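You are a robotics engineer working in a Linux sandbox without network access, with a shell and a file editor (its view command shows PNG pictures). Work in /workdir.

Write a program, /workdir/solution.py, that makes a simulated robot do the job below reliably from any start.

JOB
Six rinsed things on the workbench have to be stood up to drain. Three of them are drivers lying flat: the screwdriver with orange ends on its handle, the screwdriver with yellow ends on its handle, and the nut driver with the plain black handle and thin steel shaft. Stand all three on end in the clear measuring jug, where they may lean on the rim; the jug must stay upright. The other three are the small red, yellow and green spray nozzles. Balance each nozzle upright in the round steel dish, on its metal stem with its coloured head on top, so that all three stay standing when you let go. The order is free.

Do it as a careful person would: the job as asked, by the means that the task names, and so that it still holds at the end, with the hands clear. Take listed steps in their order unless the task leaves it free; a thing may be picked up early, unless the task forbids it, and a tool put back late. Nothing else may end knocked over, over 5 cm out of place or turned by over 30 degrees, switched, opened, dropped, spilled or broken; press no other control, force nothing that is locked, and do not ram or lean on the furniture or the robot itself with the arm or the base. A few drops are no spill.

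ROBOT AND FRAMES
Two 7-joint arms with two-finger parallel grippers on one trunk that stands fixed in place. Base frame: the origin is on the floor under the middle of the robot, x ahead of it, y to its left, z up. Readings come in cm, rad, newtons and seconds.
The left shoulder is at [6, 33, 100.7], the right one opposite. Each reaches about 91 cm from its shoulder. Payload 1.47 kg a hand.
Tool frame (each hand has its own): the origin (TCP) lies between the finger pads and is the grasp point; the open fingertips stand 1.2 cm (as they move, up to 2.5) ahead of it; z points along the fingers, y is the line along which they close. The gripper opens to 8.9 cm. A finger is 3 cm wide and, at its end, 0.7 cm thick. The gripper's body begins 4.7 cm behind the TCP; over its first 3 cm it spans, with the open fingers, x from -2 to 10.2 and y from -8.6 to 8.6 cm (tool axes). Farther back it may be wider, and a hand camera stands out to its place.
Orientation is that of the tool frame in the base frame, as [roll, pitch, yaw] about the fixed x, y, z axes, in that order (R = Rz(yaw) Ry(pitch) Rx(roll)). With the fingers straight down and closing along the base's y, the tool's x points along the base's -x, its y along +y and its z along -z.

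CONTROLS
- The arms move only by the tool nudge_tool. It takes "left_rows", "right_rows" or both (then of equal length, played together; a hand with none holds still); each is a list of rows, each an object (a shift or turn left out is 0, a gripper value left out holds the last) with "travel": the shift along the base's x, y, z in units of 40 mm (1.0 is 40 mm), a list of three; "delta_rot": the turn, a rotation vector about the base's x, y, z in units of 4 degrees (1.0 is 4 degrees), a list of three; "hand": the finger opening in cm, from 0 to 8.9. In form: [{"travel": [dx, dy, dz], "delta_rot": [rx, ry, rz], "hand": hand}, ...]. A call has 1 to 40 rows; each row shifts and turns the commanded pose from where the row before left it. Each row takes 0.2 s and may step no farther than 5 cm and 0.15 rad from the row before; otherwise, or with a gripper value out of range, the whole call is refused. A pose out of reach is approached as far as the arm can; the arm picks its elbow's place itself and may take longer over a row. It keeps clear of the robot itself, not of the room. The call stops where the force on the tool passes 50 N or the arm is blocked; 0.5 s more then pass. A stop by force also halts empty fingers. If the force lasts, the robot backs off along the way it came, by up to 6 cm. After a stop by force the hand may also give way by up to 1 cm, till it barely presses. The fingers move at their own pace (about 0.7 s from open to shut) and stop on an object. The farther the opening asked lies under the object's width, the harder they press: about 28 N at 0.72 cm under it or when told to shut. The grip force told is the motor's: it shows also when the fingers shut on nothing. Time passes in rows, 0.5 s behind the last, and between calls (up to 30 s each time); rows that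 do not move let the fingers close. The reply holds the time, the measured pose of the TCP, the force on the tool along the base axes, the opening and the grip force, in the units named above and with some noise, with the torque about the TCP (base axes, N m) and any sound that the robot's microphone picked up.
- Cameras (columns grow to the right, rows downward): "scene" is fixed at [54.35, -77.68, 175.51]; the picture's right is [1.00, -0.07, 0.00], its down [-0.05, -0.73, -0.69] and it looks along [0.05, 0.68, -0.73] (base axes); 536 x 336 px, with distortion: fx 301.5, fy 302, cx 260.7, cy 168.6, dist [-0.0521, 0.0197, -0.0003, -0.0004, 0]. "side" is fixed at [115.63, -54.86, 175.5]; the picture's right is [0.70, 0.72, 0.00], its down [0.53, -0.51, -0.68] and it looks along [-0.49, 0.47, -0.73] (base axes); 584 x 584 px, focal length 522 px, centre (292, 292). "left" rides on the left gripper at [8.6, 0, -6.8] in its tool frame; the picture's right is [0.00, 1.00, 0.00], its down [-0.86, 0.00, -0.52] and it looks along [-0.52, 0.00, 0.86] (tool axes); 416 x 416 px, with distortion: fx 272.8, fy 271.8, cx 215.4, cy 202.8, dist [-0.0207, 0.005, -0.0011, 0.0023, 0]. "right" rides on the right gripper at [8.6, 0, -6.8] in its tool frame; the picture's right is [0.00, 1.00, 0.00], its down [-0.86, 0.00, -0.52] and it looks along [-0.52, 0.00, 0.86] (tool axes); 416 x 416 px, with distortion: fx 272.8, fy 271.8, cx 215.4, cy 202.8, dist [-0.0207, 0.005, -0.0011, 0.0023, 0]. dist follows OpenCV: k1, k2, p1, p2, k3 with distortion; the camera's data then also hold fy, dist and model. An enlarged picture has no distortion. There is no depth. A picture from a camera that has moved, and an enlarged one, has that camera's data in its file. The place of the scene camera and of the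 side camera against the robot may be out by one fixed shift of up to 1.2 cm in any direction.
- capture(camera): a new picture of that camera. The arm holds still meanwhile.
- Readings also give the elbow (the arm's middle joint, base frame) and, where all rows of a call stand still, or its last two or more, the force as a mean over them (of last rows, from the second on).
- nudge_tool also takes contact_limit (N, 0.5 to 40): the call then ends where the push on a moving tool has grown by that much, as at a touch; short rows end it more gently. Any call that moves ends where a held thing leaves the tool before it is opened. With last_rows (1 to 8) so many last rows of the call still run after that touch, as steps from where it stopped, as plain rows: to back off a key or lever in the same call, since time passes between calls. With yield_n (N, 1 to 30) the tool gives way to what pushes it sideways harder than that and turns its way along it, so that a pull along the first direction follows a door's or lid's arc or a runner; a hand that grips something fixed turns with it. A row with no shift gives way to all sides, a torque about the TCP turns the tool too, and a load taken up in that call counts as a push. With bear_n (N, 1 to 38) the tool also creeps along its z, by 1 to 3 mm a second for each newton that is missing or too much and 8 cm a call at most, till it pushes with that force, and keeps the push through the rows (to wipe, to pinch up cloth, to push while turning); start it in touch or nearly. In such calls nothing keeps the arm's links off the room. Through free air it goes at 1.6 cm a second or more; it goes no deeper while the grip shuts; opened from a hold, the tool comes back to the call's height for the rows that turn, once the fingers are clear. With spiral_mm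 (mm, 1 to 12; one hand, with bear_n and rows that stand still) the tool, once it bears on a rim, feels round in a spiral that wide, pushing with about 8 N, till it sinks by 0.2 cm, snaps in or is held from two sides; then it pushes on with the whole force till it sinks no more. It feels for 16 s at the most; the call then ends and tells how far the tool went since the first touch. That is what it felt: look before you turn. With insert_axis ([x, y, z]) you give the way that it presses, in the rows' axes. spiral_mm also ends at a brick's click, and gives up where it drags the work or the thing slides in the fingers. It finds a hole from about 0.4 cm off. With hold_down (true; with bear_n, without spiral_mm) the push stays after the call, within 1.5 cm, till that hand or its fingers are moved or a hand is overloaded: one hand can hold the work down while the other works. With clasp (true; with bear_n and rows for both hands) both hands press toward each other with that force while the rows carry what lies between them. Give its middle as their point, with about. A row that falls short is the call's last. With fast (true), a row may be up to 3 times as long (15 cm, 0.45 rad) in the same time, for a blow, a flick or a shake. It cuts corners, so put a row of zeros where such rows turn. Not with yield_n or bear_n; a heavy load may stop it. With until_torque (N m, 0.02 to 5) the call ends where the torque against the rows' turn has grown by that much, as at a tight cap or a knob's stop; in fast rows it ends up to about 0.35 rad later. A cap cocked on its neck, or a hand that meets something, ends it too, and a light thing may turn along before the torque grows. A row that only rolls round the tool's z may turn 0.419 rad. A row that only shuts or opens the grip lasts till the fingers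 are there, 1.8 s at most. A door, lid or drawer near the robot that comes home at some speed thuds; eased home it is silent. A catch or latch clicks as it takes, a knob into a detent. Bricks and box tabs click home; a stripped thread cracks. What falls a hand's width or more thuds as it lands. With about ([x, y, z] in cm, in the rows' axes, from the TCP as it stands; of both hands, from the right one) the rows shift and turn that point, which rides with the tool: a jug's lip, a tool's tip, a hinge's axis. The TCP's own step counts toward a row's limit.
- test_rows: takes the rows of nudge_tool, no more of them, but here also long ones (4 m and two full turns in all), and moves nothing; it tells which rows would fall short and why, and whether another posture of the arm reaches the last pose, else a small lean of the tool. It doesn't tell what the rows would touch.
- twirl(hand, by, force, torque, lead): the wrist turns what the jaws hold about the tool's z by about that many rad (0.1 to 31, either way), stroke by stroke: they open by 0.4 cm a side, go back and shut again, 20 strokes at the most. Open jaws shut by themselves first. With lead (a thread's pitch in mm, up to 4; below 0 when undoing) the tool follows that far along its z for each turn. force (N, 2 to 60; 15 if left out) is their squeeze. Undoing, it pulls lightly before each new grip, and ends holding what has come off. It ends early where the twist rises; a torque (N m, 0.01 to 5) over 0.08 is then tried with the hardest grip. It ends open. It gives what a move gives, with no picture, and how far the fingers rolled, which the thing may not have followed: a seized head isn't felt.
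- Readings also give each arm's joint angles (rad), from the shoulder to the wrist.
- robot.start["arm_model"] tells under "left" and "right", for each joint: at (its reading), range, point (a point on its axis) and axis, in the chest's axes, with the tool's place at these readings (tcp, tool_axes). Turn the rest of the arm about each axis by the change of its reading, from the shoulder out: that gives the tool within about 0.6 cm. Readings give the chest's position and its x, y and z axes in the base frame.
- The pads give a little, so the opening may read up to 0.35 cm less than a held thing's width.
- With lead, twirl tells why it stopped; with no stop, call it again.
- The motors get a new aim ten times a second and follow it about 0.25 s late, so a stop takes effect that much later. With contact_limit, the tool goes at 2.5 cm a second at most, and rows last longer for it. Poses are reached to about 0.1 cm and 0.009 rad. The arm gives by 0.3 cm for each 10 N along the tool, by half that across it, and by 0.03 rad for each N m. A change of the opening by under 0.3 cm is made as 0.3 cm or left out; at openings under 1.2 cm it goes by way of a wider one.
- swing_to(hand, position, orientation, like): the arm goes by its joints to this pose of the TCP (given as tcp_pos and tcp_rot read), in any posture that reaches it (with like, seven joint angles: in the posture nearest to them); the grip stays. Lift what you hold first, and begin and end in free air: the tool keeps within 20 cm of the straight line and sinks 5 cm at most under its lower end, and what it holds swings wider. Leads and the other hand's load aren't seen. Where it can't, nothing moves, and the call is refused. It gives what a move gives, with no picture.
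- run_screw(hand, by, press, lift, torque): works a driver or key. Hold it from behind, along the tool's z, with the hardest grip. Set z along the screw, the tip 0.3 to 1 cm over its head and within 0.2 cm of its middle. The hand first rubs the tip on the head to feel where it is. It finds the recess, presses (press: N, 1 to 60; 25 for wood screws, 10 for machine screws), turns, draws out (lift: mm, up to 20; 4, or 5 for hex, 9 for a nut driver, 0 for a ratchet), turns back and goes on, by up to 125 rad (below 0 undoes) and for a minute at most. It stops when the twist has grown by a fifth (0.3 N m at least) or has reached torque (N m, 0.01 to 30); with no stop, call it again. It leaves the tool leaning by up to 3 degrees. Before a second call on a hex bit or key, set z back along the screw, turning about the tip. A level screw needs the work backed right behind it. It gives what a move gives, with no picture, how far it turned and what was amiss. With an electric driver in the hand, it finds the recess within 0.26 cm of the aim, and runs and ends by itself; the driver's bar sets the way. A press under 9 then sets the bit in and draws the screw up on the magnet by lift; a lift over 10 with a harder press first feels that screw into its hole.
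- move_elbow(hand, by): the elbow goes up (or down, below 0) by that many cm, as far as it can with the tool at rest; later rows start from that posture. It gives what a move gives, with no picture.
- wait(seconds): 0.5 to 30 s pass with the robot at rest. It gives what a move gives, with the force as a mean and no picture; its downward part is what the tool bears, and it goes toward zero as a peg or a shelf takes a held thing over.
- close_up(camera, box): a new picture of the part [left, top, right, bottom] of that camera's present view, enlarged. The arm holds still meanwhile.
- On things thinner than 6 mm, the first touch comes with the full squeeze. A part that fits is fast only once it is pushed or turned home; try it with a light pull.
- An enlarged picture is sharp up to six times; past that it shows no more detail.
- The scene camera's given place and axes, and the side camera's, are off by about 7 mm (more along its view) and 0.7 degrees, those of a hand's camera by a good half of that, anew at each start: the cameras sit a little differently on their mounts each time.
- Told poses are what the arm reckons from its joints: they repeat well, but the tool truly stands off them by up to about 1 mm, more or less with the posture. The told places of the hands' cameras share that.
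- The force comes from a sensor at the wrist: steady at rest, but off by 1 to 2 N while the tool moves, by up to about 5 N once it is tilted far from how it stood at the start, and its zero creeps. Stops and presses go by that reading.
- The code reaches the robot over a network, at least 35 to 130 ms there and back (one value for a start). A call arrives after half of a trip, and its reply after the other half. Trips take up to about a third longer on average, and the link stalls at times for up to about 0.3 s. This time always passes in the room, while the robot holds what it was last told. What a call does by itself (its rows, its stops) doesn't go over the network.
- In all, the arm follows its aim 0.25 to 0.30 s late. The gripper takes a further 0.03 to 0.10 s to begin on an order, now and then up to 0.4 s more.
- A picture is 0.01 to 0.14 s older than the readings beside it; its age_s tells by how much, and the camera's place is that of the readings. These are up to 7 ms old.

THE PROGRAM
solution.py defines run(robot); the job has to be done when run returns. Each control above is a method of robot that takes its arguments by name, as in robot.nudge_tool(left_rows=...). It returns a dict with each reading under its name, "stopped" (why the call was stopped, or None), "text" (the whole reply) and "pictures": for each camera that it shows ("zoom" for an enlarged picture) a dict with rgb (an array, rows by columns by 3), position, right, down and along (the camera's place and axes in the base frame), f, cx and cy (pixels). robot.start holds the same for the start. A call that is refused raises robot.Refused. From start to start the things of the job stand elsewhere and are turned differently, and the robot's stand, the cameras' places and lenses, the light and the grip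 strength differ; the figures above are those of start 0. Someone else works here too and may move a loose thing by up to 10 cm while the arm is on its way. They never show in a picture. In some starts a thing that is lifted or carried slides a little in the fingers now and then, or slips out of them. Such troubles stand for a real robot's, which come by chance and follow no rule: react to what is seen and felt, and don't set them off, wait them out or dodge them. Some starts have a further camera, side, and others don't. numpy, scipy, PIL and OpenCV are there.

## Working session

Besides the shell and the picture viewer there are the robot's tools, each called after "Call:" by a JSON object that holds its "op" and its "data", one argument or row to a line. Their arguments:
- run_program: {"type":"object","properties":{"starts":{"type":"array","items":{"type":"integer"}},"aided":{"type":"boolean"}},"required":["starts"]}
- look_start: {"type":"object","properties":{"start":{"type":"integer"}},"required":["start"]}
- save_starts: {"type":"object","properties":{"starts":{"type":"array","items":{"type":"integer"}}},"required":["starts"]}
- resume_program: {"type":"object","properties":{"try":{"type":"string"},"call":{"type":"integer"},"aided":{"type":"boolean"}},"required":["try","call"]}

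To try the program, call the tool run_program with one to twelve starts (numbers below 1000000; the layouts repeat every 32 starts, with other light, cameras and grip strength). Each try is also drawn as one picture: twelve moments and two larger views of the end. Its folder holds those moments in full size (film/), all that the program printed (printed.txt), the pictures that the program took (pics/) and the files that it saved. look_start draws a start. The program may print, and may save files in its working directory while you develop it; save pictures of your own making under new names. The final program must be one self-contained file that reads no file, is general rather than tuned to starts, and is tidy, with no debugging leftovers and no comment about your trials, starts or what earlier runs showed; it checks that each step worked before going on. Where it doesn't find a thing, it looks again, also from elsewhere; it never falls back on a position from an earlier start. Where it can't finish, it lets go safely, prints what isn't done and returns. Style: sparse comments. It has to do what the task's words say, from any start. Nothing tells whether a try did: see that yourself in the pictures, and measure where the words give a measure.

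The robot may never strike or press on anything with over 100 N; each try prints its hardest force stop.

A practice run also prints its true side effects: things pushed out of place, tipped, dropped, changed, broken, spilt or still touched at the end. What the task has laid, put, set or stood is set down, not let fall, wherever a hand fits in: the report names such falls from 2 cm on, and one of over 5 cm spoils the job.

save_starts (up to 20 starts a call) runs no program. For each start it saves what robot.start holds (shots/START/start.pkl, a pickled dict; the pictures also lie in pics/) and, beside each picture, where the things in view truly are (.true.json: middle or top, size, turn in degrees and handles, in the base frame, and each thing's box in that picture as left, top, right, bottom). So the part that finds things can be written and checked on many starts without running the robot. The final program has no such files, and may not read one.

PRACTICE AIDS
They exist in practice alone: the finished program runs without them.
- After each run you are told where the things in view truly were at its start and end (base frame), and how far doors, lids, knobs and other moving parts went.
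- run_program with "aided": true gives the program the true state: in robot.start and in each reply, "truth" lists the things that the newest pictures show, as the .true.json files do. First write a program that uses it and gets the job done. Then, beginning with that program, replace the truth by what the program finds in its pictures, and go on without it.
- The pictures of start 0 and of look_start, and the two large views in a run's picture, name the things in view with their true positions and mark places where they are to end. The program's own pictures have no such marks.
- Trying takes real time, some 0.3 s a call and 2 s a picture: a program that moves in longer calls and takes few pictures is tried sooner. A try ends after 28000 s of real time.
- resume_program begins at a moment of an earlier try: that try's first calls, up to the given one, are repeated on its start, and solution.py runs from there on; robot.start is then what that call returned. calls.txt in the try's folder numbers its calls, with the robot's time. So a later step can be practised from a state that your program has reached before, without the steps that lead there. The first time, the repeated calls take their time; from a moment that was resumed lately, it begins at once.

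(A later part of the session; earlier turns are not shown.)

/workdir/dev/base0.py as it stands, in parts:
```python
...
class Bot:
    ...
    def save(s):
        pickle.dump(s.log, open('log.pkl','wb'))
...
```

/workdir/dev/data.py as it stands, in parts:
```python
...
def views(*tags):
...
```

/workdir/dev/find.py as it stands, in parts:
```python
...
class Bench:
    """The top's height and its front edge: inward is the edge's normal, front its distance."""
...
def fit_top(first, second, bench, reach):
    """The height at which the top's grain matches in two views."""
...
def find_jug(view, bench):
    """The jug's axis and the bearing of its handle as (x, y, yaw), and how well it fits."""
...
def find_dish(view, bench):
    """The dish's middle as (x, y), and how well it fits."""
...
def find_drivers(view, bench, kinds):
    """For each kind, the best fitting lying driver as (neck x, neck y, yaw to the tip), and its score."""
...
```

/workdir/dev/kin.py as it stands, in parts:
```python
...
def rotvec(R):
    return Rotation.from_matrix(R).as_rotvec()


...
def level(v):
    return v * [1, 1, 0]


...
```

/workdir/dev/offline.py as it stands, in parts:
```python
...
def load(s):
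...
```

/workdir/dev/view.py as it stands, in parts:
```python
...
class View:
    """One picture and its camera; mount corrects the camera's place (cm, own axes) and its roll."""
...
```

```bash
cd /workdir; cat dev/kin.py dev/scene.py dev/plan.py dev/devlog.py dev/build.py dev/sum.sh dev/data.py dev/mont.py
```

```text
import collections
import itertools

import cv2
import numpy as np
from scipy.spatial.distance import cdist
from scipy.spatial.transform import Rotation

UP = np.array([0.0, 0.0, 1.0])


def unit(v):
    return v / np.linalg.norm(v, axis=-1, keepdims=True)


def turn(axis, degrees):
    return cv2.Rodrigues(np.asarray(axis, float) * np.radians(degrees))[0]


def rotvec(R):
    return Rotation.from_matrix(R).as_rotvec()


def heading(degrees):
    angle = np.radians(degrees)
    return np.stack([np.cos(angle), np.sin(angle), np.zeros_like(angle)], -1)


def bearing(v):
    return np.degrees(np.arctan2(v[1], v[0]))


def apart(a, b):
    return np.abs((a - b + 180) % 360 - 180)


def level(v):
    return v * [1, 1, 0]


def align(a, b):
    """The shortest turn that takes direction a to direction b."""
    axis = np.cross(a, b)
    size = np.linalg.norm(axis)
    return turn(axis / size, np.degrees(np.arctan2(size, a @ b))) if size > 1e-6 else np.eye(3)


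def tilted(azimuth, tilt):
    """Fingers down, tilted toward azimuth, with the camera on that side."""
    return turn(UP, azimuth) @ turn([0, -1, 0], tilt) @ np.diag([1.0, -1.0, -1.0])


def strain(q):
    """How awkward a posture is: the wrist twisted far or straight, the elbow swung out."""
    twist = np.interp(abs(q[6]), [2.6, 3.0], [0, 1]) + np.interp(abs(q[4]), [1.7, 2.6], [0, 1.5])
    return twist + np.interp(q[5], [0.0, 0.35], [1, 0]) + abs(q[2])


class Kin:
    def __init__(self, start, name):
        model = start['arm_model'][name]
        chest, axes = np.array(start['chest position']), np.array(start['chest axes'])
        self.at = np.array(model['at'])
        self.low, self.high = np.array(model['range']).T
        self.points = chest + np.array(model['point']) @ axes
        self.axes = unit(np.array(model['axis']) @ axes)
        self.tcp = chest + np.array(model['tcp']) @ axes
        self.tool = Rotation.from_matrix((np.array(model['tool_axes']) @ axes).T).as_matrix()
        self.shoulder = self.points[0]

    def forward(self, q):
        R, t = np.eye(3), np.zeros(3)
        points, axes = np.empty((7, 3)), np.empty((7, 3))
        for i in range(7):
            points[i], axes[i] = R @ self.points[i] + t, R @ self.axes[i]
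            step = cv2.Rodrigues(axes[i] * (q[i] - self.at[i]))[0]
            R, t = step @ R, step @ (t - points[i]) + points[i]
        return R @ self.tcp + t, R @ self.tool, points, axes

    def solve(self, p, R, near=None):
        """Elbow-up joint angles for a tool pose, or None when it is out of comfortable reach."""
        wrist = p - 24.7 * R[:, 2] - self.shoulder
        if np.linalg.norm(wrist) > 72:
            return None
        rest = np.array([np.radians(bearing(wrist)) * np.sign(self.axes[0, 2]), 0.2, 0, 1.5, 0, 0.8, 0])
        weight = 0.01 * np.array([1.5, 0.1, 1.5, 0.1, 1.0, 0.1, 0.1])
        if near is not None:
            return self.descend(p, R, near, near, weight)
        roll = rotvec(self.forward(rest)[1].T @ R)[2] * np.sign(self.axes[6] @ self.tool[:, 2])
        rolls = [roll] if abs(roll) < 2.2 else [-2.6, 2.6]
        found = [self.descend(p, R, np.r_[rest[:6], r], rest, weight) for r in rolls]
        return min((q for q in found if q is not None), default=None,
                   key=lambda q: np.linalg.norm(weight * (q - rest)))

    def descend(self, p, R, q, rest, weight):
        low, high = self.low + 0.2, self.high - 0.2
        low[3], high[3], low[6], high[6] = 0.65, 2.6, low[6] - 0.08, high[6] + 0.08
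        for _ in range(60):
            at, now, points, axes = self.forward(q)
            miss = np.r_[(p - at) / 20, rotvec(R @ now.T)]
            over = np.clip(q, low, high) - q
            J = np.vstack([np.cross(axes, at - points).T / 20, axes.T])
            step = np.linalg.solve(J.T @ J + np.diag(weight ** 2 + (over != 0) * 0.1 + 2e-4),
                                   J.T @ miss + weight ** 2 * (rest - q) + 0.1 * over)
            q = q + step * min(1.0, 0.4 / (np.abs(step).max() + 1e-9))
            if np.abs(step).max() < 2e-3:
                break
        inside = np.all(np.abs(np.clip(q, low, high) - q) < 0.05)
        return q if inside and np.linalg.norm(miss) < 0.01 else None
from find import *
# ---
def finger_reach(opening):
    return np.sqrt(5.5 ** 2 - (opening / 2 - 0.9) ** 2) - 2.99


def hand_balls(opening):
    """Balls (x, y, z, radius) that outline the hand and wrist in the tool frame."""
    tip, half = finger_reach(opening), opening / 2
    profile = [(0, 0), (0.75, 0), (0, 1.2), (1.4, 1.3), (0, 2.5), (1.4, 2.5), (1.4, 3.8)]
    balls = [(x, half + y, tip - back, 0) for x in (-1.5, -0.5, 0.5, 1.5) for y, back in profile]
    balls += [(0, *at, 1.5) for at in np.linspace((half + 0.6, tip - 4.4), (4.3 + 0.34 * opening, -5), 4)]
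    balls += [(0, y, z, radius) for z, radius in ((-6.4, 2.4), (-9, 3.0), (-12, 3.5), (-15, 3.9)) for y in (0, 3)]
    balls += [(x, 0, z, 1.9) for x, z in ((9.4, -7.8), (9.2, -9.2), (7, -10.5), (4.5, -12), (-4.2, -9), (-4.2, -11))]
    balls += [(0, 0, -19, 4.5), (0, 0, -24.7, 5.0)]
    balls = np.array(balls, float)
    return np.r_[balls, balls[balls[:, 1] > 0] * [1, -1, 1, 1]]


def thing_balls(name, origin, axis):
    """Balls that outline a driver from its neck or a nozzle from its head; axis points to the end it stands on."""
    if name in NOZZLES:
        return np.c_[origin + np.array([[0], [1.2], [2.0]]) * axis, [1.2, 0.55, 0.45]]
    butt, tip = DRIVERS[name]
    back, ahead = np.linspace(1.0, butt - 1.4, 7), np.linspace(0.5, tip - 0.4, 14)
    radii = np.r_[handle_radius(back), np.where((name == 'nut driver') & (ahead > 9.5), 0.6, 0.35)]
    return np.c_[origin + np.r_[-back, ahead][:, None] * axis, radii]


def spacing(balls, others):
    gaps = cdist(balls[..., :3].reshape(-1, 3), others[:, :3]) - others[:, 3]
    return (gaps.min(1).reshape(balls.shape[:-1]) - balls[..., 3]).min(-1)


def carried(balls, p, R):
    """Tool-frame balls in the base frame, for one pose or an array of poses."""
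    centres = balls[:, :3] @ np.swapaxes(R, -1, -2) + np.asarray(p)[..., None, :]
    return np.concatenate([centres, np.broadcast_to(balls[:, 3:], centres[..., :1].shape)], -1)


class Scene:
    """What is known of the bench; things holds each driver and nozzle as (origin, axis)."""

    def __init__(self, bench):
        self.bench, self.jug, self.dish, self.things = bench, None, None, {}

    def balls(self, name):
        return thing_balls(name, *self.things[name])

    def ground(self, point):
        inside = self.dish is not None and np.linalg.norm(point[:2] - self.dish) < DISH_RADIUS - 0.5
        return self.bench.top + DISH_FLOOR * inside

    def things_gap(self, balls, skip=()):
        others = [self.balls(name) for name in self.things if name not in skip]
        return spacing(balls, np.concatenate(others)) if others else np.full(balls.shape[:-2], 50.0)

    def gap(self, balls, skip=()):
        """The least clearance of the balls; the flat tops of bench and dish count fourfold."""
        points, radii = balls[..., :3], balls[..., 3]
        height, depth = points[..., 2] - self.bench.top, self.bench.depth(points)
        gaps = [np.maximum(4 * (height - radii), -depth - radii), WASHER_DEPTH - depth - radii,
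                np.max([PARTS_DEPTH - depth, height - PARTS_HEIGHT, 5 - points @ self.bench.across], 0) - radii]
        if self.jug is not None and 'jug' not in skip:
            handle = heading(self.jug[2])[:2]
            for offset, radius in ((0, 6.1), (-5.5, 1.8), (7.3, 1.3), (9.0, 1.3)):
                out = np.linalg.norm(points[..., :2] - self.jug[:2] - offset * handle, axis=-1) - radius
                up = height - JUG_HEIGHT + 0.7 * (offset > 0)
                gaps.append(np.hypot(np.maximum(out, 0), np.maximum(up, 0)) + np.minimum(np.maximum(out, up), 0) - radii)
        if self.dish is not None:
            out = np.linalg.norm(points[..., :2] - self.dish, axis=-1)
            wall = np.abs(out - np.interp(height, [DISH_FLOOR, DISH_HEIGHT], [6.5, 7.2])) - 0.35
            gaps.append(np.hypot(np.maximum(wall, 0), np.maximum(height - DISH_HEIGHT, 0)) - radii)
            gaps.append(np.where(out < 6.5, 4 * (height - DISH_FLOOR - radii), 50))
        return np.minimum(np.min(gaps, 0).min(-1), self.things_gap(balls, skip))
from arm import *
# ---
Grip = collections.namedtuple('Grip', 'cost p R opening')
# A pose to move to from p + away, and the joint angles there.
Goal = collections.namedtuple('Goal', 'cost p R away q')
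GRIP_FROM_TIP = 17.6


def in_tool(thing, p, R):
    """A thing's place in the tool frame once the fingers have centred it."""
    return R.T @ (thing[0] - p) * [1, 0, 1], unit(R.T @ thing[1] * [1, 0, 1])


def in_base(held, p, R):
    return p + R @ held[0], R @ held[1]


def upright(held, azimuth):
    """The tool orientation that holds the thing on end, with the fingers pointing toward azimuth."""
    across = heading(azimuth + 90) * (1 if held[1][0] > 0.05 else -1)
    return np.array([-UP, across, np.cross(-UP, across)]).T @ np.array([held[1], [0, 1, 0], np.cross(held[1], [0, 1, 0])])


def clearance(scene, balls, p, R, away, skip):
    shares = np.linspace(0, 1, int(np.linalg.norm(away) / 1.8) + 2)
    return scene.gap(carried(balls, p + np.outer(shares, away), R), skip).min()


def reach(scene, arm, p, R, away, cost=0.0):
    """The goal, if the arm can come straight to it from that far away."""
    path = [arm.solve(p, R)]
    for share in np.linspace(0, 1, int(np.linalg.norm(away) / 8.5) + 2)[1:]:
        q = None if path[-1] is None else arm.solve(p + share * away, R, path[-1])
        if q is None or np.abs(q - path[-1]).max() > 0.9:
            return None
        path.append(q)
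    if scene.gap(arm.body(path[0], np.empty((0, 4)))) < 2:
        return None
    return Goal(cost + max(map(strain, path)), p, R, away, path[-1])


def best_goal(scene, arm, options, room):
    """The cheapest reachable option (cost, p, R, away); the less room an option leaves, the more it costs."""
    best = None
    for cost, p, R, away in sorted(options, key=lambda option: option[0]):
        if best and cost > best.cost - 0.3:
            break
        gap = room(p, R, away)
        cost += 4 * ramp(gap, 1.3, 0.3) ** 2
        goal = reach(scene, arm, p, R, away, cost) if gap > 0.3 and not (best and cost > best.cost) else None
        if goal and not (best and goal.cost > best.cost):
            best = goal
    return best


def clear_grips(scene, name, options):
    """Grips, best first, from options (cost, point on the tool's axis, R); the fingers reach almost to the ground."""
    standing = scene.things[name][1][2] < -0.9
    openings = (5.2, 4.4) if name in DRIVERS else (4.6, 3.4)
    grips = []
    for (cost, point, R), opening in itertools.product(options, openings):
        corners = np.array([(x, y * (opening / 2 + 0.75), 2.5) for x in (-1.5, 1.5) for y in (-1, 1)])
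        lowest = scene.ground(point) + (0.5 if standing else 0.3)
        p = point + R[:, 2] * (lowest - point[2] - (corners @ R[2]).min()) / R[2, 2]
        origin, axis = scene.things[name]
        bite = 2.5 - ((point if name in DRIVERS else origin) - p) @ R[:, 2]
        gap = clearance(scene, hand_balls(opening), p, R, 8 * UP, [name]) if bite > 0.25 else 0
        if gap > 0.3:
            cost += 0.5 * (opening != openings[0]) + 3 * ramp(gap, 1.15, 0.3) + 2 * ramp(bite, 0.6, 0.25)
            grips.append(Grip(cost, p, R, opening))
    return sorted(grips, key=lambda grip: grip.cost)


def reachable(scene, arm, grips):
    """The first dozen grips that the arm can come down on, as (grip, goal), best first."""
    picks = ((grip, reach(scene, arm, grip.p, grip.R, 8 * UP, grip.cost)) for grip in grips)
    return sorted(itertools.islice((pick for pick in picks if pick[1]), 12), key=lambda pick: pick[1].cost)


def lying_grips(scene, name, options):
    """Grips across a lying thing from options (cost, distance behind its origin, pitch toward its foot, roll, camera side)."""
    origin, axis = scene.things[name]
    poses = []
    for cost, behind, pitch, roll, side in options:
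        R = turn(unit(level(axis)), roll) @ tilted(bearing(side * axis), side * pitch)
        # A nozzle's head lies so low that only the finger's lower corner reaches it.
        corner = np.clip(2 * R[2, 0], -0.7, 0.7) * (name in NOZZLES)
        poses.append((cost + abs(roll) / 8, origin - behind * axis + corner * R[:, 0], R))
    return clear_grips(scene, name, poses)


def standing_grips(scene, arm, name):
    """Grips with which a thing can be stood up."""
    origin, axis = scene.things[name]
    if name in DRIVERS:
        options = [(abs(pitch - 17) / 14, GRIP_FROM_TIP - DRIVERS[name][1], pitch, roll, -1)
                   for pitch in (-12, -5, 3, 10, 17, 24) for roll in (0, -8, 8)]
        return lying_grips(scene, name, options)
    if axis[2] > -0.9:
        options = [(abs(pitch - 24) / 10, 0, pitch, roll, -1) for pitch in (8, 13, 18, 24, 28) for roll in (0, -8, 8)]
        return lying_grips(scene, name, options)
    natural = bearing(origin - arm.shoulder)
    return clear_grips(scene, name, [(abs(swerve) / 50 + abs(tilt - 26) / 15, origin, tilted(natural + swerve, tilt))
                                     for swerve in range(-80, 81, 20) for tilt in (0, 12, 22, 31, 40)])


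def jug_goal(scene, arm, name, held, standing, avoid=()):
    """Where the tool stands the held driver in the jug: foot near the middle, handle at the rim, apart from the others."""
    tip = DRIVERS[name][1]
    floor = np.r_[scene.jug[:2], scene.bench.top + JUG_FLOOR]
    natural = bearing(floor - arm.shoulder)
    taken = [bearing(scene.things[other][0] - 4 * scene.things[other][1] - floor) for other in standing]
    load, hand, opened = thing_balls(name, *held), hand_balls(3.4), hand_balls(4.8)
    options = []
    for lean, foot in itertools.product(natural + np.arange(0, 360, 15), (1.2, 2.0, 0.0, -1.5)):
        rest = JUG_RADIUS - 0.55 - handle_radius(14.1 - tip)
        tilt = turn(heading(lean + 90), np.degrees(np.arctan2(rest - foot, JUG_HEIGHT - JUG_FLOOR)))
        away = (24.5 if standing else 17.5) * (UP + 0.14 * heading(lean))
        cost = (apart(lean, natural) / 60 * (not standing) + sum(abs(apart(lean, other) - 120) / 25 for other in taken)
                + 1.5 * abs(foot - 1.2) + sum(2 * ramp(apart(lean, other), 50, 0) for other in avoid))
        for swerve in range(-60, 61, 20):
            R = tilt @ upright(held, natural + swerve)
            options.append((cost + abs(swerve) / 50, floor + foot * heading(lean) - R @ (held[0] + tip * held[1]), R, away))

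    def room(p, R, away):
        return min(clearance(scene, hand, p, R, away / 2, [name]), clearance(scene, opened, p + UP, R, -6 * R[:, 2], [name]),
                   clearance(scene, load[:-2], p, R, away, [name, 'jug']) + 0.2)

    return best_goal(scene, arm, options, room)


def dish_goal(scene, arm, name, held, standing):
    """Where the tool stands the held nozzle in the dish: at the hardest free corner of the easiest triangle."""
    middle = np.r_[scene.dish, scene.bench.top + DISH_FLOOR + HEAD_HEIGHT]
    natural = bearing(middle - arm.shoulder)
    balls = np.r_[hand_balls(3.1), thing_balls(name, *held)[:1]]
    turns = [(abs(swerve) / 80, upright(held, natural + swerve)) for swerve in range(-75, 76, 15)]

    def corner_goal(head, later):
        def room(p, R, away):
            gaps = [spacing(carried(balls, p, R), thing_balls(name, other, -UP)) for other in later]
            return min([clearance(scene, balls, p, R, away, [name]), *gaps])

        return best_goal(scene, arm, [(cost, head - R @ held[0], R, 6 * UP) for cost, R in turns], room)

    best = np.inf, None
    for radius, phase in itertools.product((2.8, 3.5), range(0, 120, 15)):
        corners, goals = [middle + radius * heading(natural + phase + angle) for angle in (0, 120, 240)], []
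        for other in standing:
            corners.pop(np.linalg.norm(corners - scene.things[other][0], axis=1).argmin())
        cost = radius - 2.8
        for head in corners:
            if cost < best[0]:
                goals.append(corner_goal(head, [other for other in corners if other is not head]))
                cost += goals[-1].cost if goals[-1] else 8
        if cost < best[0] and any(goals):
            best = cost, max(filter(None, goals), key=lambda goal: goal.cost)._replace(cost=cost / len(corners))
    return best[1]


def watch_goal(scene, arm, busy, R):
    """Joint angles from which the arm sees the jug, and a driver held over it with orientation R, from the side."""
    options = itertools.product((32, 38, 45, 54), range(-45, 46, 15), (1, -1))
    for distance, swerve, way in sorted(options, key=lambda option: option[0] / 10 + abs(option[1]) / 20):
        azimuth = bearing(way * R[:, 1]) + swerve
        facing = tilted(azimuth, 121 - np.degrees(np.arctan2(20, distance)))
        eye = np.r_[scene.jug[:2], scene.bench.top + 44] - distance * heading(azimuth)
        q = arm.solve(eye - facing @ LENS, facing)
        if q is not None:
            body = arm.body(q, hand_balls(OPEN))
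            if scene.gap(body) > 3 and spacing(body, busy) > 9:
                return q
    return None


def free_places(scene, name, span):
    """Free places (origin, axis) where a lying thing could lie pointing away from the robot, nearest first."""
    bench, (origin, axis) = scene.bench, scene.things[name]
    height, places = origin[2] - scene.ground(origin), []
    for swerve, depth, across in itertools.product(range(-100, 101, 20), (6, 8, 10, 12), np.arange(*span, 3)):
        place = bench.point(depth, across, height), turn(UP, bearing(bench.inward) + swerve - bearing(axis)) @ axis
        balls = thing_balls(name, *place)
        handle = balls[:7] + [0, 0, 1.5, 0]
        inside = bench.depth(balls[:, :3]).min() > 1.8 and np.abs(balls[:, :3] @ bench.across - np.mean(span)).max() < np.ptp(span) / 2
        if inside and scene.ground(place[0]) == bench.top and scene.things_gap(balls, [name]) > 1.5:
            gap = scene.gap(handle, [name])
            if gap > 2.2 and scene.gap(balls + [0, 0, 1.3, 0], [name]) > 0.3:
                cost = np.linalg.norm(place[0] - origin) / 12 + apart(bearing(place[1]), bearing(axis)) / 150 + 2 * ramp(gap, 5, 2)
                places.append((cost, place))
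    return [place for _, place in sorted(places, key=lambda option: option[0])]
import pickle
np.set_printoptions(precision=2, suppress=True, linewidth=200)
DEV = dict(t=0, n=0, seen={}, pics=[], tag='')
def note(*a):
    open('log.txt', 'a').write('%6.1f #%d ' % (DEV['t'], DEV['n']) + ' '.join(str(round(x, 2) if isinstance(x, float) else x) for x in a) + '\n')
DEVNAME = {'orange screwdriver': 'cross screwdriver', 'yellow screwdriver': 'flat screwdriver', 'nut driver': 'nut driver'}
def truth_log(arm, reply):
    p, R = arm.pose()
    for t in reply.get('truth') or []:
        if not any(w in t['name'] for w in ('driver', 'jug', 'dish', 'nozzle')): continue
        c = np.array(t['centre'])
        if arm.load and t['name'] == DEVNAME.get(arm.load, 'spray nozzle') and np.linalg.norm(c - p) < (16 if arm.load in DRIVERS else 4):
            note('   HELD', t['name'], R.T @ (c - p), 'tilt', t['tilt']); continue
        key = (t['name'], tuple(c))
        if key not in DEV['seen']:
            DEV['seen'][key] = 1; note('   TRUE', t['name'], c, t['yaw'], t['tilt'])
def trace(arm, control, arguments, reply):
    DEV['t'] = reply['time']; DEV['n'] += 1
    if control != 'wait' or arm.load:
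        note(' ', arm.name[0], control[:5], arm.reading('tcp_pos'), 'w', arm.reading('grip_width'), 'g', arm.reading('gripper_force'), 'F', arm.reading('contact_force'), 'T', np.round(100 * arm.reading('torque'), 1), reply['stopped'] or '', [l for l in reply['text'].split('\n') if 'sound' in l or 'heard' in l] or '')
    if control == 'swing_to' and np.abs(arm.reading('joint angles') - arguments['like']).max() > 0.15:
        note('   POSTURE', arm.reading('joint angles'), 'like', np.array(arguments['like']))
    truth_log(arm, reply)
def keep(arm, picture, reply):
    DEV['n'] += 1
    DEV['pics'].append(dict(n=DEV['n'], tag=DEV['tag'], hand=arm.name, pic=picture, mount=arm.mount, pose=arm.pose(), w=arm.opening, truth=reply.get('truth')))
    truth_log(arm, reply)
def tag(*a):
    DEV['tag'] = ' '.join(map(str, a)); note('==', *a)
def dump():
    pickle.dump(DEV['pics'], open('views.pkl', 'wb'))
def dev_centre(name, held):
    return held[0] + held[1] * ((DRIVERS[name][1] - DRIVERS[name][0]) / 2 if name in DRIVERS else 0.97)
def dev_held(arm, pose):
    DEV['pics'][-1].update(holder=pose, held=arm.held, load=arm.load)
import re, sys
parts = []
for m in ['kin', 'view', 'find', 'scene', 'arm', 'plan', 'survey', 'job']:
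    s = open(f'/workdir/dev/{m}.py').read()
    parts.append((s.split('# ---\n', 1)[1] if m != 'kin' else s).strip('\n'))
src = '\n\n\n'.join(parts) + '\n'
if 'final' in sys.argv:
    src = ''.join(l for l in src.splitlines(True) if not l.rstrip().endswith('# dev'))
else:
    src += '\n\n' + open('/workdir/dev/devlog.py').read()
    for extra in sys.argv[1:]: src += '\n\n' + open(extra).read()
open('/workdir/solution.py', 'w').write(src)
compile(src, 'solution.py', 'exec'); print(len(src.splitlines()), 'lines')
#!/bin/bash
# brief log of a run
grep -vE "^ *[0-9.]+ #[0-9]+   [lr] (nudge|wait)|HELD|  off|route|saw|head |== locate" $1/log.txt | cut -c1-${2:-170}
import pickle,glob,numpy as np
np.set_printoptions(precision=2, suppress=True, linewidth=170)
def sets():
    for f in sorted(glob.glob('/workdir/runs/01[01]_start*/data.pkl')):
        yield int(f.split('start')[1].split('/')[0]), pickle.load(open(f,'rb'))
import os
def mounts():
    from view import View, fit_mount
    f='/tmp/mounts.pkl'
    if not os.path.exists(f):
        M={(s,sh['hand']):fit_mount(View(sh['pic'])) for s,d in sets() for sh in d['shots'] if sh['tag']=='ready'}
        pickle.dump(M,open(f,'wb'))
    return pickle.load(open(f,'rb'))
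def views(*tags):
    from view import View
    M=mounts()
    for s,d in sets():
        for sh in d['shots']:
            if sh['tag'] in tags:
                m=M[s,sh['hand']]
                yield s,sh['tag'],View(sh['pic'],np.zeros(4) if m is None else m),d['truth']
import sys
from PIL import Image, ImageDraw
out=sys.argv[1]; cols=int(sys.argv[2]); size=int(sys.argv[3]); fs=sys.argv[4:]
rows=(len(fs)+cols-1)//cols
W=Image.new('RGB',(cols*size,rows*size))
for i,f in enumerate(fs):
    m=Image.open(f).convert('RGB'); k=size/max(m.size); m=m.resize((int(m.width*k),int(m.height*k)),Image.LANCZOS)
    ImageDraw.Draw(m).text((2,2),'/'.join(f.split('/')[-3:]).replace('pics/','')[-34:],fill=(0,255,255))
    W.paste(m,(i%cols*size,i//cols*size))
W.save(out)
```

```bash
cd /workdir; ls -la --time-style=full-iso runs | awk '{print $6,$7,$9}' | cut -c1-19,30- ; ls runs/014_start52; dev/sum.sh runs/014_start52 150 | head -120
```

```text
  
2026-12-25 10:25:32 .
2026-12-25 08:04:37 ..
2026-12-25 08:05:31 003_start0
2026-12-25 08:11:32 004_start0
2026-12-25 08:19:25 005_start5
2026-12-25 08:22:30 006_start5
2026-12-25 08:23:41 007_start5
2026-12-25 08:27:33 008_start5
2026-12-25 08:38:13 009_start6
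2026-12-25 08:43:46 010_start32
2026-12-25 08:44:34 010_start33
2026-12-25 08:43:41 010_start34
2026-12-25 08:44:33 010_start35
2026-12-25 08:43:47 010_start36
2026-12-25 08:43:43 010_start37
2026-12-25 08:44:32 010_start38
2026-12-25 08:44:29 010_start39
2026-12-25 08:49:53 011_start40
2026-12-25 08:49:14 011_start41
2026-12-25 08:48:23 011_start42
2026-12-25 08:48:27 011_start43
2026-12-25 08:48:25 011_start44
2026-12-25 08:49:11 011_start45
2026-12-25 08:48:24 011_start46
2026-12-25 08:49:48 011_start47
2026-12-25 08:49:47 011_start48
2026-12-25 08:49:52 011_start49
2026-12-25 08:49:08 011_start50
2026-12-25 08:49:08 011_start51
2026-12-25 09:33:31 012_start52
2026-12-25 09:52:55 013_start52
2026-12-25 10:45:39 014_start52
calls.txt
film
film.png
log.txt
pics
printed.txt
solution.py
views.pkl
   0.0 #0 == prepare
   0.8 #1    TRUE cross screwdriver [70.  24.  87.5] 0.0 0
   0.8 #1    TRUE measuring jug [71.  10.5 93.2] -90.0 0
   0.8 #1    TRUE flat screwdriver [66.  43.1 87.5] -11.0 0
   0.8 #1    TRUE nut driver [70.  36.  87.5] 0.0 0
   0.8 #1    TRUE spray nozzle [ 68.  -43.6  87.5] 74.0 0
   0.8 #1    TRUE steel parts dish [70.9 -9.1 88.1] 11.0 0
   0.8 #1    TRUE spray nozzle [ 74.9 -45.2  87.5] -24.0 0
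   0.8 #1    TRUE spray nozzle [ 63.1 -58.4  87.5] -67.0 0
   7.5 #4 mount [-0.26 -0.04  0.67 -0.46]
  16.8 #10 mount [-0.33  0.12 -0.54  0.24]
  39.6 #28 tops [[86.44, 86.9, 86.04], [0.25, 0.47, 0.58]]
  39.6 #28 bench 86.34 57.85 0.04
  39.6 #28 order ['nut driver', 'orange screwdriver', 'yellow screwdriver', 'red nozzle', 'yellow nozzle', 'green nozzle']
  90.7 #38 == empty nut driver
  91.7 #40 jug (array([ 70.8 ,  11.72, 247.76]), np.float32(0.44455466))
  91.7 #40 == take nut driver [63.27 35.92 89.47] [ 0.29 -0.   -0.96] q [ 0.62  0.18 -0.71  1.94  0.2   0.77  2.94]
 103.2 #48 expect [-5.86  0.    3.39]
 105.7 #49 == carry nut driver 0.71 [ 0.68 -0.57 -0.47] [ 0.17  0.34  0.09  1.35  0.76  0.55 -0.84]
 122.8 #55    TRUE nut driver [ 73.4  13.6 115.7] 165.0 79
 126.5 #59    TRUE nut driver [ 76.7   9.9 115.5] 164.0 79
 126.5 #60 held [-6.2   0.    4.23] [-0.95  0.    0.31] was [-0.96  0.    0.29] 0.7863719
 126.5 #60 jug (array([ 70.82,  11.71, 266.69]), np.float32(0.47874954))
 149.7 #66 touch [ 0.01  0.16 -0.9 ]
 154.1 #67 == carry nut driver 0.68 [ 0.67 -0.56 -0.49] [ 0.16  0.34  0.09  1.32  0.71  0.59 -0.8 ]
 158.6 #71    TRUE nut driver [ 73.   13.8 116.3] 163.0 78
 162.3 #75    TRUE nut driver [ 76.4  10.3 116.2] 162.0 77
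 162.3 #76 held [-6.24  0.    4.11] [-0.95  0.    0.33] was [-0.95  0.    0.31] 0.78430516
 162.3 #76 jug (array([ 70.84,  11.74, 265.11]), np.float32(0.45742005))
 186.7 #82 touch [-0.07  0.24 -0.9 ]
 187.7 #83    TRUE nut driver [74.  13.9 97.8] -161.0 82
 193.4 #87 == stood nut driver
 194.5 #89 stands [74.14 13.58 98.19] was [73.99 13.68 97.52] 0.7635385
 223.5 #100 == empty orange screwdriver
 224.6 #102 jug (array([ 70.63,  11.7 , 270.2 ]), np.float32(0.40032512))
 224.6 #102 == take orange screwdriver [61.96 23.97 89.47] [ 0.29 -0.   -0.96] q [ 0.16  0.12  0.01  1.97 -0.07  0.76 -2.94]
 236.1 #110 expect [-7.14  0.    3.8 ]
 238.5 #111 == carry orange screwdriver 1.15 [ 0.54 -0.83 -0.12] [-0.1  -0.09  0.06  1.81  1.53  1.02 -1.75]
 252.3 #116    TRUE cross screwdriver [ 61.6  18.3 121.5] -34.0 100
 256.0 #120    TRUE cross screwdriver [ 65.6  15.6 121.4] -36.0 100
 256.0 #121 held [-6.88  0.    4.54] [-0.94 -0.    0.34] was [-0.96 -0.    0.29] 0.7717284
 256.0 #121 jug (array([ 70.67,  11.72, 270.67]), np.float32(0.45633674))
 282.8 #126    TRUE measuring jug [70.9 10.5 93.3] -90.0 0
 282.8 #126    TRUE nut driver [73.9 13.8 97.8] -162.0 82
 283.8 #127    TRUE measuring jug [70.9 10.5 93.2] -91.0 0
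 283.8 #127    TRUE nut driver [74.  13.7 97.8] -163.0 82
 283.8 #127 touch [-0.14 -0.2  -0.42]
 284.9 #128    TRUE cross screwdriver [68.  14.2 96.4] -21.0 96
 290.4 #132 == stood orange screwdriver
 291.5 #134 stands [67.57 12.88 97.17] was [68.22 13.69 96.76] 0.56972706
 318.7 #145 == empty yellow screwdriver
 319.7 #147 jug (array([ 70.88,  11.72, 270.  ]), np.float32(0.4069525))
 319.7 #147 == take yellow screwdriver [58.73 44.49 89.47] [ 0.29 -0.06 -0.96] q [-0.28  0.05  0.02  2.05  0.18  0.78  2.57]
 330.1 #154    TRUE flat screwdriver [66.  43.1 87.6] -11.0 1
 331.2 #155 expect [-6.62 -0.    3.56]
 333.7 #156 == carry yellow screwdriver 1.64 [ 0.88  0.41 -0.25] [ 0.76  0.49 -0.11  1.01 -1.2   1.14  1.17]
 350.7 #162    TRUE flat screwdriver [ 67.6   6.4 122. ] 104.0 91
 354.4 #166    TRUE flat screwdriver [ 72.6   5.4 122. ] 101.0 92
 354.4 #167 held [-6.55  0.    4.35] [-0.94 -0.    0.35] was [-0.96 -0.    0.29] 0.86278653
 354.4 #167 jug (array([ 70.88,  11.69, 269.54]), np.float32(0.40362197))
 384.3 #174 touch [ 0.03  0.05 -0.72]
 385.3 #175    TRUE flat screwdriver [71.2  8.5 97. ] 121.0 88
 391.0 #179 == stood yellow screwdriver
 392.1 #181 stands [71.76  8.23 97.68] was [71.65  8.65 96.96] 0.4938412
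 411.1 #191 == take red nozzle [ 67.58 -43.62  89.72] [ 0.37 -0.06 -0.93] q [-0.17  0.26  0.    1.82  0.    0.68 -0.  ]
 416.2 #195 shift [0.06 0.02 0.  ]
 423.4 #198    TRUE spray nozzle [ 68.  -43.6  87.6] 74.0 1
 424.5 #199 expect [-0.4   0.    1.85]
 426.7 #200 == carry red nozzle 0.58 [ 0.06  0.37 -0.93] [ 0.23  0.73  0.09  1.07  0.31  1.18 -1.21]
 435.6 #204 dish (array([70.9, -8.9]), np.float32(0.45381606))
 447.3 #208 touch [-0.03  0.    0.02]
 448.3 #209    TRUE spray nozzle [71.3 -6.5 88.9] 164.0 0
 451.8 #211 == stood red nozzle
 472.3 #227 == take yellow nozzle [ 74.48 -45.21  89.72] [ 0.37 -0.07 -0.93] q [-0.18  0.5   0.    1.47  0.    0.79 -0.  ]
 477.4 #231 shift [ 0.04 -0.    0.  ]
 484.9 #234    TRUE spray nozzle [ 74.9 -45.3  87.6] -24.0 2
 486.0 #235 expect [-0.39  0.    1.89]
 488.2 #236 == carry yellow nozzle 0.8 [ 0.29 -0.24 -0.93] [ 0.47  0.73 -0.09  1.07 -0.31  1.19  1.21]
 495.6 #240 dish (array([70.91, -9.29]), np.float32(0.36433142))
 508.2 #244 touch [ 0.   -0.04  0.07]
 509.2 #245    TRUE spray nozzle [ 73.1 -11.   88.9] -53.0 0
 512.9 #247 == stood yellow nozzle
 534.0 #263 == take green nozzle [ 62.7  -58.33  89.72] [ 0.34 -0.15 -0.93] q [-0.42  0.24  0.    1.84  0.    0.67 -0.  ]
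 539.9 #267 shift [ 0.05 -0.01  0.  ]
 547.3 #270    TRUE spray nozzle [ 63.1 -58.4  87.6] -67.0 2
 548.4 #271 expect [-0.38  0.    1.75]
 550.8 #272 == carry green nozzle 0.39 [ 0.35  0.13 -0.93] [ 0.34  0.38  0.    1.67  0.01  0.71 -0.02]
 557.3 #275 dish (array([70.9 , -9.13]), np.float32(0.54139864))
 569.3 #279 touch [ 0.04 -0.02 -0.1 ]
 570.4 #280    TRUE spray nozzle [ 68.5 -10.8  88.9] -23.0 0
 573.9 #282 == stood green nozzle
 581.5 #289 == final
```

```bash
cd /workdir; grep -E " head " runs/014_start52/log.txt | cut -c1-100; cd dev; cat > /tmp/t_top.py <<'E'
import sys; sys.path.insert(0,'/workdir/dev')
from find import *
import pickle
np.set_printoptions(precision=2, suppress=True, linewidth=170)
P=pickle.load(open('/workdir/runs/014_start52/views.pkl','rb'))
V=[View(p['pic'],p['mount']) for p in P]
b=Bench(86,0.04,57.85)
for i,p in enumerate(P): print(i,p['n'],p['tag'][:30],p['hand'],V[i].eye,V[i].axes[2])
for i in range(len(P)-1):
    a,c=V[i],V[i+1]
    if P[i]['hand']==P[i+1]['hand'] and 8<np.linalg.norm(level(a.eye-c.eye))<36:
        print(i,i+1,fit_top(a,c,b,3),np.degrees(np.linalg.norm(rotvec(a.axes@c.axes.T))).round(1))
E
python /tmp/t_top.py
```

```text
 411.1 #191 head red nozzle [ 67.92 -43.68  88.44] 0.05
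 460.7 #218 head red nozzle [71.15 -6.58 89.91] 0.0
 472.3 #227 head yellow nozzle [ 74.82 -45.27  88.5 ] 0.05
 521.4 #254 head red nozzle [71.16 -6.56 90.04] 0.03
 521.4 #254 head yellow nozzle [ 73.02 -11.02  90.03] 0.04
 534.0 #263 head green nozzle [ 63.02 -58.47  88.51] 0.04
 581.5 #289 head red nozzle [71.16 -6.57 89.93] 0.0
 581.5 #289 head yellow nozzle [ 73.03 -11.03  89.96] 0.03
 581.5 #289 head green nozzle [ 68.47 -10.91  89.9 ] 0.03
0 4 prepare left [ 45.39  36.97 136.87] [ 0.24  0.   -0.97]
1 6 prepare left [ 45.58  37.23 136.23] [ 0.24  0.   -0.97]
2 10 prepare right [ 45.27 -37.07 136.88] [ 0.24  0.   -0.97]
3 12 prepare right [ 45.03 -36.74 137.38] [ 0.24  0.   -0.97]
4 15 prepare left [ 65.37   2.03 131.29] [-0.12 -0.   -0.99]
5 18 prepare left [ 68.83  25.19 131.32] [-0.19  0.   -0.98]
6 21 prepare left [ 68.8   50.22 131.27] [-0.2   0.   -0.98]
7 25 prepare right [ 68.73 -24.68 132.53] [-0.19 -0.   -0.98]
8 28 prepare right [ 68.92 -49.8  132.6 ] [-0.2   0.   -0.98]
9 32 locate jug left [ 70.89  12.55 130.26] [-0.19 -0.   -0.98]
10 35 locate nut driver left [ 69.06  35.66 124.17] [-0.2   0.   -0.98]
11 40 empty nut driver right [ 50.69 -13.77 130.71] [ 0.52  0.67 -0.53]
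12 44 take nut driver [63.27 35.92 8 left [ 53.55  35.67 100.93] [ 0.74 -0.   -0.67]
13 56 carry nut driver 0.70673055533 right [ 50.65 -13.84 130.71] [ 0.52  0.67 -0.53]
14 60 carry nut driver 0.70673055533 right [ 50.65 -13.84 130.71] [ 0.52  0.67 -0.53]
15 72 carry nut driver 0.67981753230 right [ 50.65 -13.83 130.71] [ 0.52  0.67 -0.53]
16 76 carry nut driver 0.67981753230 right [ 50.65 -13.83 130.71] [ 0.52  0.67 -0.53]
17 89 stood nut driver right [ 50.65 -13.84 130.71] [ 0.52  0.67 -0.53]
18 94 locate jug left [ 70.93  12.12 130.22] [-0.19  0.   -0.98]
19 97 locate orange screwdriver left [ 70.15  23.86 124.09] [-0.2  -0.   -0.98]
20 102 empty orange screwdriver right [ 43.43  -5.2  130.61] [ 0.71  0.46 -0.53]
21 106 take orange screwdriver [61.96 left [ 52.25  23.84 100.87] [ 0.74 -0.01 -0.67]
22 117 carry orange screwdriver 1.146 right [ 43.44  -5.2  130.6 ] [ 0.71  0.46 -0.53]
23 121 carry orange screwdriver 1.146 right [ 43.44  -5.2  130.6 ] [ 0.71  0.46 -0.53]
24 134 stood orange screwdriver right [ 43.44  -5.2  130.6 ] [ 0.71  0.46 -0.53]
25 139 locate jug left [ 70.96  12.48 130.2 ] [-0.19 -0.01 -0.98]
26 142 locate yellow screwdriver left [ 65.95  42.57 124.27] [-0.19  0.   -0.98]
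27 147 empty yellow screwdriver right [ 65.26 -26.31 130.58] [ 0.12  0.87 -0.47]
28 151 take yellow screwdriver [58.73 left [ 49.14  46.21 100.83] [ 0.73 -0.15 -0.66]
29 163 carry yellow screwdriver 1.639 right [ 65.25 -26.31 130.59] [ 0.12  0.87 -0.47]
30 167 carry yellow screwdriver 1.639 right [ 65.25 -26.31 130.59] [ 0.12  0.87 -0.47]
31 181 stood yellow screwdriver right [ 65.24 -26.31 130.59] [ 0.12  0.87 -0.47]
32 185 locate dish right [ 70.81  -8.67 125.32] [-0.2   0.   -0.98]
33 188 locate red nozzle right [ 68.   -36.45 115.36] [-0.19 -0.   -0.98]
34 191 locate red nozzle right [ 67.84 -50.52 115.52] [-0.19 -0.   -0.98]
35 195 take red nozzle [ 67.58 -43.62 right [ 72.95 -44.26 107.78] [-0.16  0.03 -0.99]
36 204 carry red nozzle 0.57738475066 right [ 71.83  -1.45 107.23] [-0.03 -0.16 -0.99]
37 215 stood red nozzle right [ 70.73  -1.86 116.9 ] [-0.19 -0.   -0.98]
38 218 stood red nozzle right [ 71.03 -15.92 116.76] [-0.2  -0.   -0.98]
39 221 locate dish right [ 70.74  -8.96 125.37] [-0.19  0.   -0.98]
40 224 locate yellow nozzle right [ 74.83 -38.07 115.47] [-0.2  -0.   -0.98]
41 227 locate yellow nozzle right [ 74.79 -52.13 115.42] [-0.19  0.01 -0.98]
42 231 take yellow nozzle [ 74.48 -45 right [ 79.81 -45.78 107.78] [-0.16  0.03 -0.99]
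43 240 carry yellow nozzle 0.79636611 right [ 77.1  -13.98 107.24] [-0.12  0.1  -0.99]
44 251 stood yellow nozzle right [ 70.89  -1.97 116.79] [-0.19  0.   -0.98]
45 254 stood yellow nozzle right [ 70.9  -15.88 116.83] [-0.2   0.   -0.98]
46 257 locate dish right [ 70.81  -9.12 125.33] [-0.19  0.01 -0.98]
47 260 locate green nozzle right [ 63.19 -51.13 115.52] [-0.19  0.   -0.98]
48 263 locate green nozzle right [ 63.16 -65.15 115.42] [-0.19 -0.   -0.98]
49 267 take green nozzle [ 62.7  -58. right [ 67.66 -60.32 107.8 ] [-0.14  0.06 -0.99]
50 275 carry green nozzle 0.389031272 right [ 73.25  -8.82 107.2 ] [-0.15 -0.06 -0.99]
51 286 stood green nozzle right [ 70.82  -1.9  116.87] [-0.19 -0.   -0.98]
52 289 stood green nozzle right [ 70.9  -15.99 116.76] [-0.2   0.01 -0.98]
4 5 (np.float64(86.43923611111111), np.float32(0.24496168)) 4.3
5 6 (np.float64(86.89583333333333), np.float32(0.47133553)) 0.4
7 8 (np.float64(85.93923611111111), np.float32(0.5774241)) 0.7
9 10 (np.float64(87.0), np.float32(0.32089958)) 0.5
18 19 (np.float64(86.81076388888889), np.float32(0.3627764)) 1.0
25 26 (np.float64(86.18923611111111), np.float32(0.45457855)) 0.6
31 32 (np.float64(87.64583333333333), np.float32(0.31422132)) 105.3
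32 33 (np.float64(85.85416666666667), np.float32(0.52098)) 0.5
33 34 (np.float64(85.89756944444444), np.float32(0.60202324)) 0.2
34 35 (np.float64(85.93923611111111), np.float32(0.53679526)) 9.8
37 38 (np.float64(86.20659722222223), np.float32(0.27824628)) 0.8
39 40 (np.float64(86.06076388888889), np.float32(0.50904596)) 0.5
40 41 (np.float64(85.85416666666667), np.float32(0.54472387)) 0.6
41 42 (np.float64(85.95659722222223), np.float32(0.3551363)) 10.3
42 43 None 29.6
43 44 (np.float64(86.39583333333333), np.float32(0.14994915)) 39.5
44 45 (np.float64(86.41493055555556), np.float32(0.25794795)) 0.5
47 48 (np.float64(85.64583333333333), np.float32(0.3673938)) 0.4
51 52 (np.float64(86.20659722222223), np.float32(0.2715025)) 0.5
```

```bash
cd /workdir; cat > dev/pv.py <<'E'
import sys,pickle,numpy as np
from PIL import Image, ImageDraw
# pv.py out cols size run:idx,idx ...
out=sys.argv[1]; cols=int(sys.argv[2]); size=int(sys.argv[3]); ims=[]
for a in sys.argv[4:]:
    run,sel=a.split(':'); P=pickle.load(open(f'/workdir/runs/{run}/views.pkl','rb'))
    idx=[int(i) for i in sel.split(',')] if sel[0].isdigit() else [i for i,p in enumerate(P) if p['tag'].startswith(sel)]
    for i in idx:
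        m=Image.fromarray(np.uint8(P[i]['pic']['rgb'])).resize((size,size),Image.LANCZOS)
        ImageDraw.Draw(m).text((2,2),f"{run[-7:]} {i} #{P[i]['n']} {P[i]['tag'][:22]}",fill=(0,255,255)); ims.append(m)
rows=(len(ims)+cols-1)//cols; W=Image.new('RGB',(cols*size,rows*size))
for i,m in enumerate(ims): W.paste(m,(i%cols*size,i//cols*size))
W.save(out)
E
python dev/pv.py /tmp/m.png 3 416 014_start52:12,21,28,13,22,29
```

```text
(no output)
```

View /tmp/m.png

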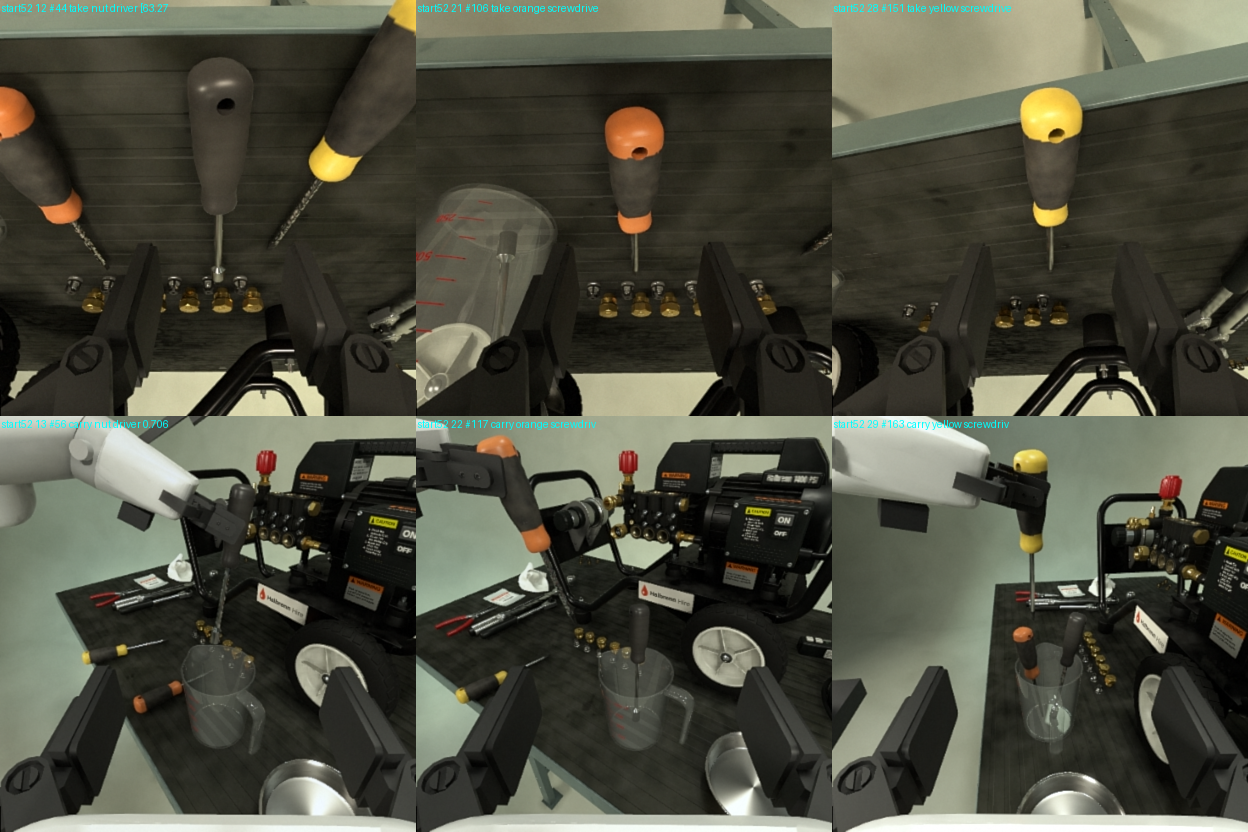

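```bash
cd /workdir; cat > /tmp/t_take.py <<'E'
import sys,time; sys.path.insert(0,'/workdir/dev')
from find import *
import pickle
np.set_printoptions(precision=2, suppress=True, linewidth=170)
P=pickle.load(open('/workdir/runs/014_start52/views.pkl','rb'))
b=Bench(86,0.04,57.85)
for i,k in ((10,'nut driver'),(12,'nut driver'),(19,'orange screwdriver'),(21,'orange screwdriver'),(26,'yellow screwdriver'),(28,'yellow screwdriver')):
    v=View(P[i]['pic'],P[i]['mount']); t=time.time()
    print(i,k,find_drivers(v,b,[k]),round(time.time()-t,1),v.dark)
for i in (9,11,13,14,17,18,20,22,23,24,25,27,29,30,31):
    v=View(P[i]['pic'],P[i]['mount']); t=time.time()
    print(i,P[i]['tag'][:20],find_jug(v,b),round(time.time()-t,1))
for i in (32,36,37,38,39,43,44,45,46,50,51,52):
    v=View(P[i]['pic'],P[i]['mount']); t=time.time()
    print(i,P[i]['tag'][:20],find_dish(v,b),round(time.time()-t,1))
E
python /tmp/t_take.py;python dev/pv.py /tmp/m.png 3 416 014_start52:35,36,43,50,51,25
```

```text
10 nut driver {'nut driver': (array([68.93, 35.86, -0.27]), np.float64(1.136445552431461))} 3.4 33.001957
12 nut driver {'nut driver': (array([68.68, 35.67,  1.66]), np.float64(0.9383696086704731))} 3.9 30.285177
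19 orange screwdriver {'orange screwdriver': (array([70.01, 23.87, -0.61]), np.float32(1.0911772))} 0.8 34.38086
21 orange screwdriver {'orange screwdriver': (array([69.48, 23.85,  0.24]), np.float32(0.6263371))} 0.7 28.386597
26 yellow screwdriver {'yellow screwdriver': (array([ 65.91,  43.02, 348.39]), np.float32(1.0558687))} 0.7 36.739826
28 yellow screwdriver {'yellow screwdriver': (array([ 65.4 ,  43.13, 349.1 ]), np.float32(0.61602783))} 0.7 34.241817
9 locate jug (array([ 70.9 ,  11.91, 268.89]), np.float32(1.15)) 0.5
11 empty nut driver (array([ 71.04,  11.97, 268.43]), np.float32(0.53306067)) 0.5
13 carry nut driver 0.7 (array([ 71.04,  12.  , 267.33]), np.float32(0.5561824)) 0.5
14 carry nut driver 0.7 (array([ 71.01,  11.98, 266.87]), np.float32(0.5465578)) 0.6
17 stood nut driver (array([ 71.01,  11.98, 267.98]), np.float32(0.5364722)) 0.4
18 locate jug (array([ 70.88,  11.9 , 268.43]), np.float32(0.99447703)) 0.5
20 empty orange screwdr (array([ 71.03,  11.91, 271.11]), np.float32(0.47416666)) 0.4
22 carry orange screwdr (array([ 71.  ,  11.9 , 271.11]), np.float32(0.51651454)) 0.6
23 carry orange screwdr (array([ 70.98,  11.88, 271.11]), np.float32(0.5348385)) 0.4
24 stood orange screwdr (array([ 70.92,  11.85, 272.02]), np.float32(0.5466099)) 0.5
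25 locate jug (array([ 71.01,  11.86, 270.  ]), np.float32(0.90570414)) 0.7
27 empty yellow screwdr (array([ 70.98,  12.11, 269.54]), np.float32(0.40969852)) 0.3
29 carry yellow screwdr (array([ 70.96,  12.06, 268.89]), np.float32(0.43852317)) 0.2
30 carry yellow screwdr (array([ 70.94,  12.01, 268.89]), np.float32(0.41650748)) 0.3
31 stood yellow screwdr (array([71.  , 12.11, 54.67]), np.float32(0.3793725)) 0.3
32 locate dish (array([70.81, -9.22]), np.float32(0.79821414)) 0.2
36 carry red nozzle 0.5 (array([70.83, -8.91]), np.float32(0.4628197)) 0.1
37 stood red nozzle (array([70.75, -9.25]), np.float32(0.7977443)) 0.1
38 stood red nozzle (array([70.88, -9.35]), np.float32(0.8161375)) 0.1
39 locate dish (array([70.83, -9.21]), np.float32(0.7781558)) 0.2
43 carry yellow nozzle  (array([70.73, -9.32]), np.float32(0.36420465)) 0.0
44 stood yellow nozzle (array([70.78, -9.27]), np.float32(0.7945277)) 0.1
45 stood yellow nozzle (array([70.84, -9.33]), np.float32(0.82433003)) 0.1
46 locate dish (array([70.78, -9.25]), np.float32(0.7765284)) 0.1
50 carry green nozzle 0 (array([70.81, -8.97]), np.float32(0.5563088)) 0.1
51 stood green nozzle (array([70.75, -9.22]), np.float32(0.7697398)) 0.1
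52 stood green nozzle (array([70.84, -9.37]), np.float32(0.812689)) 0.1
```

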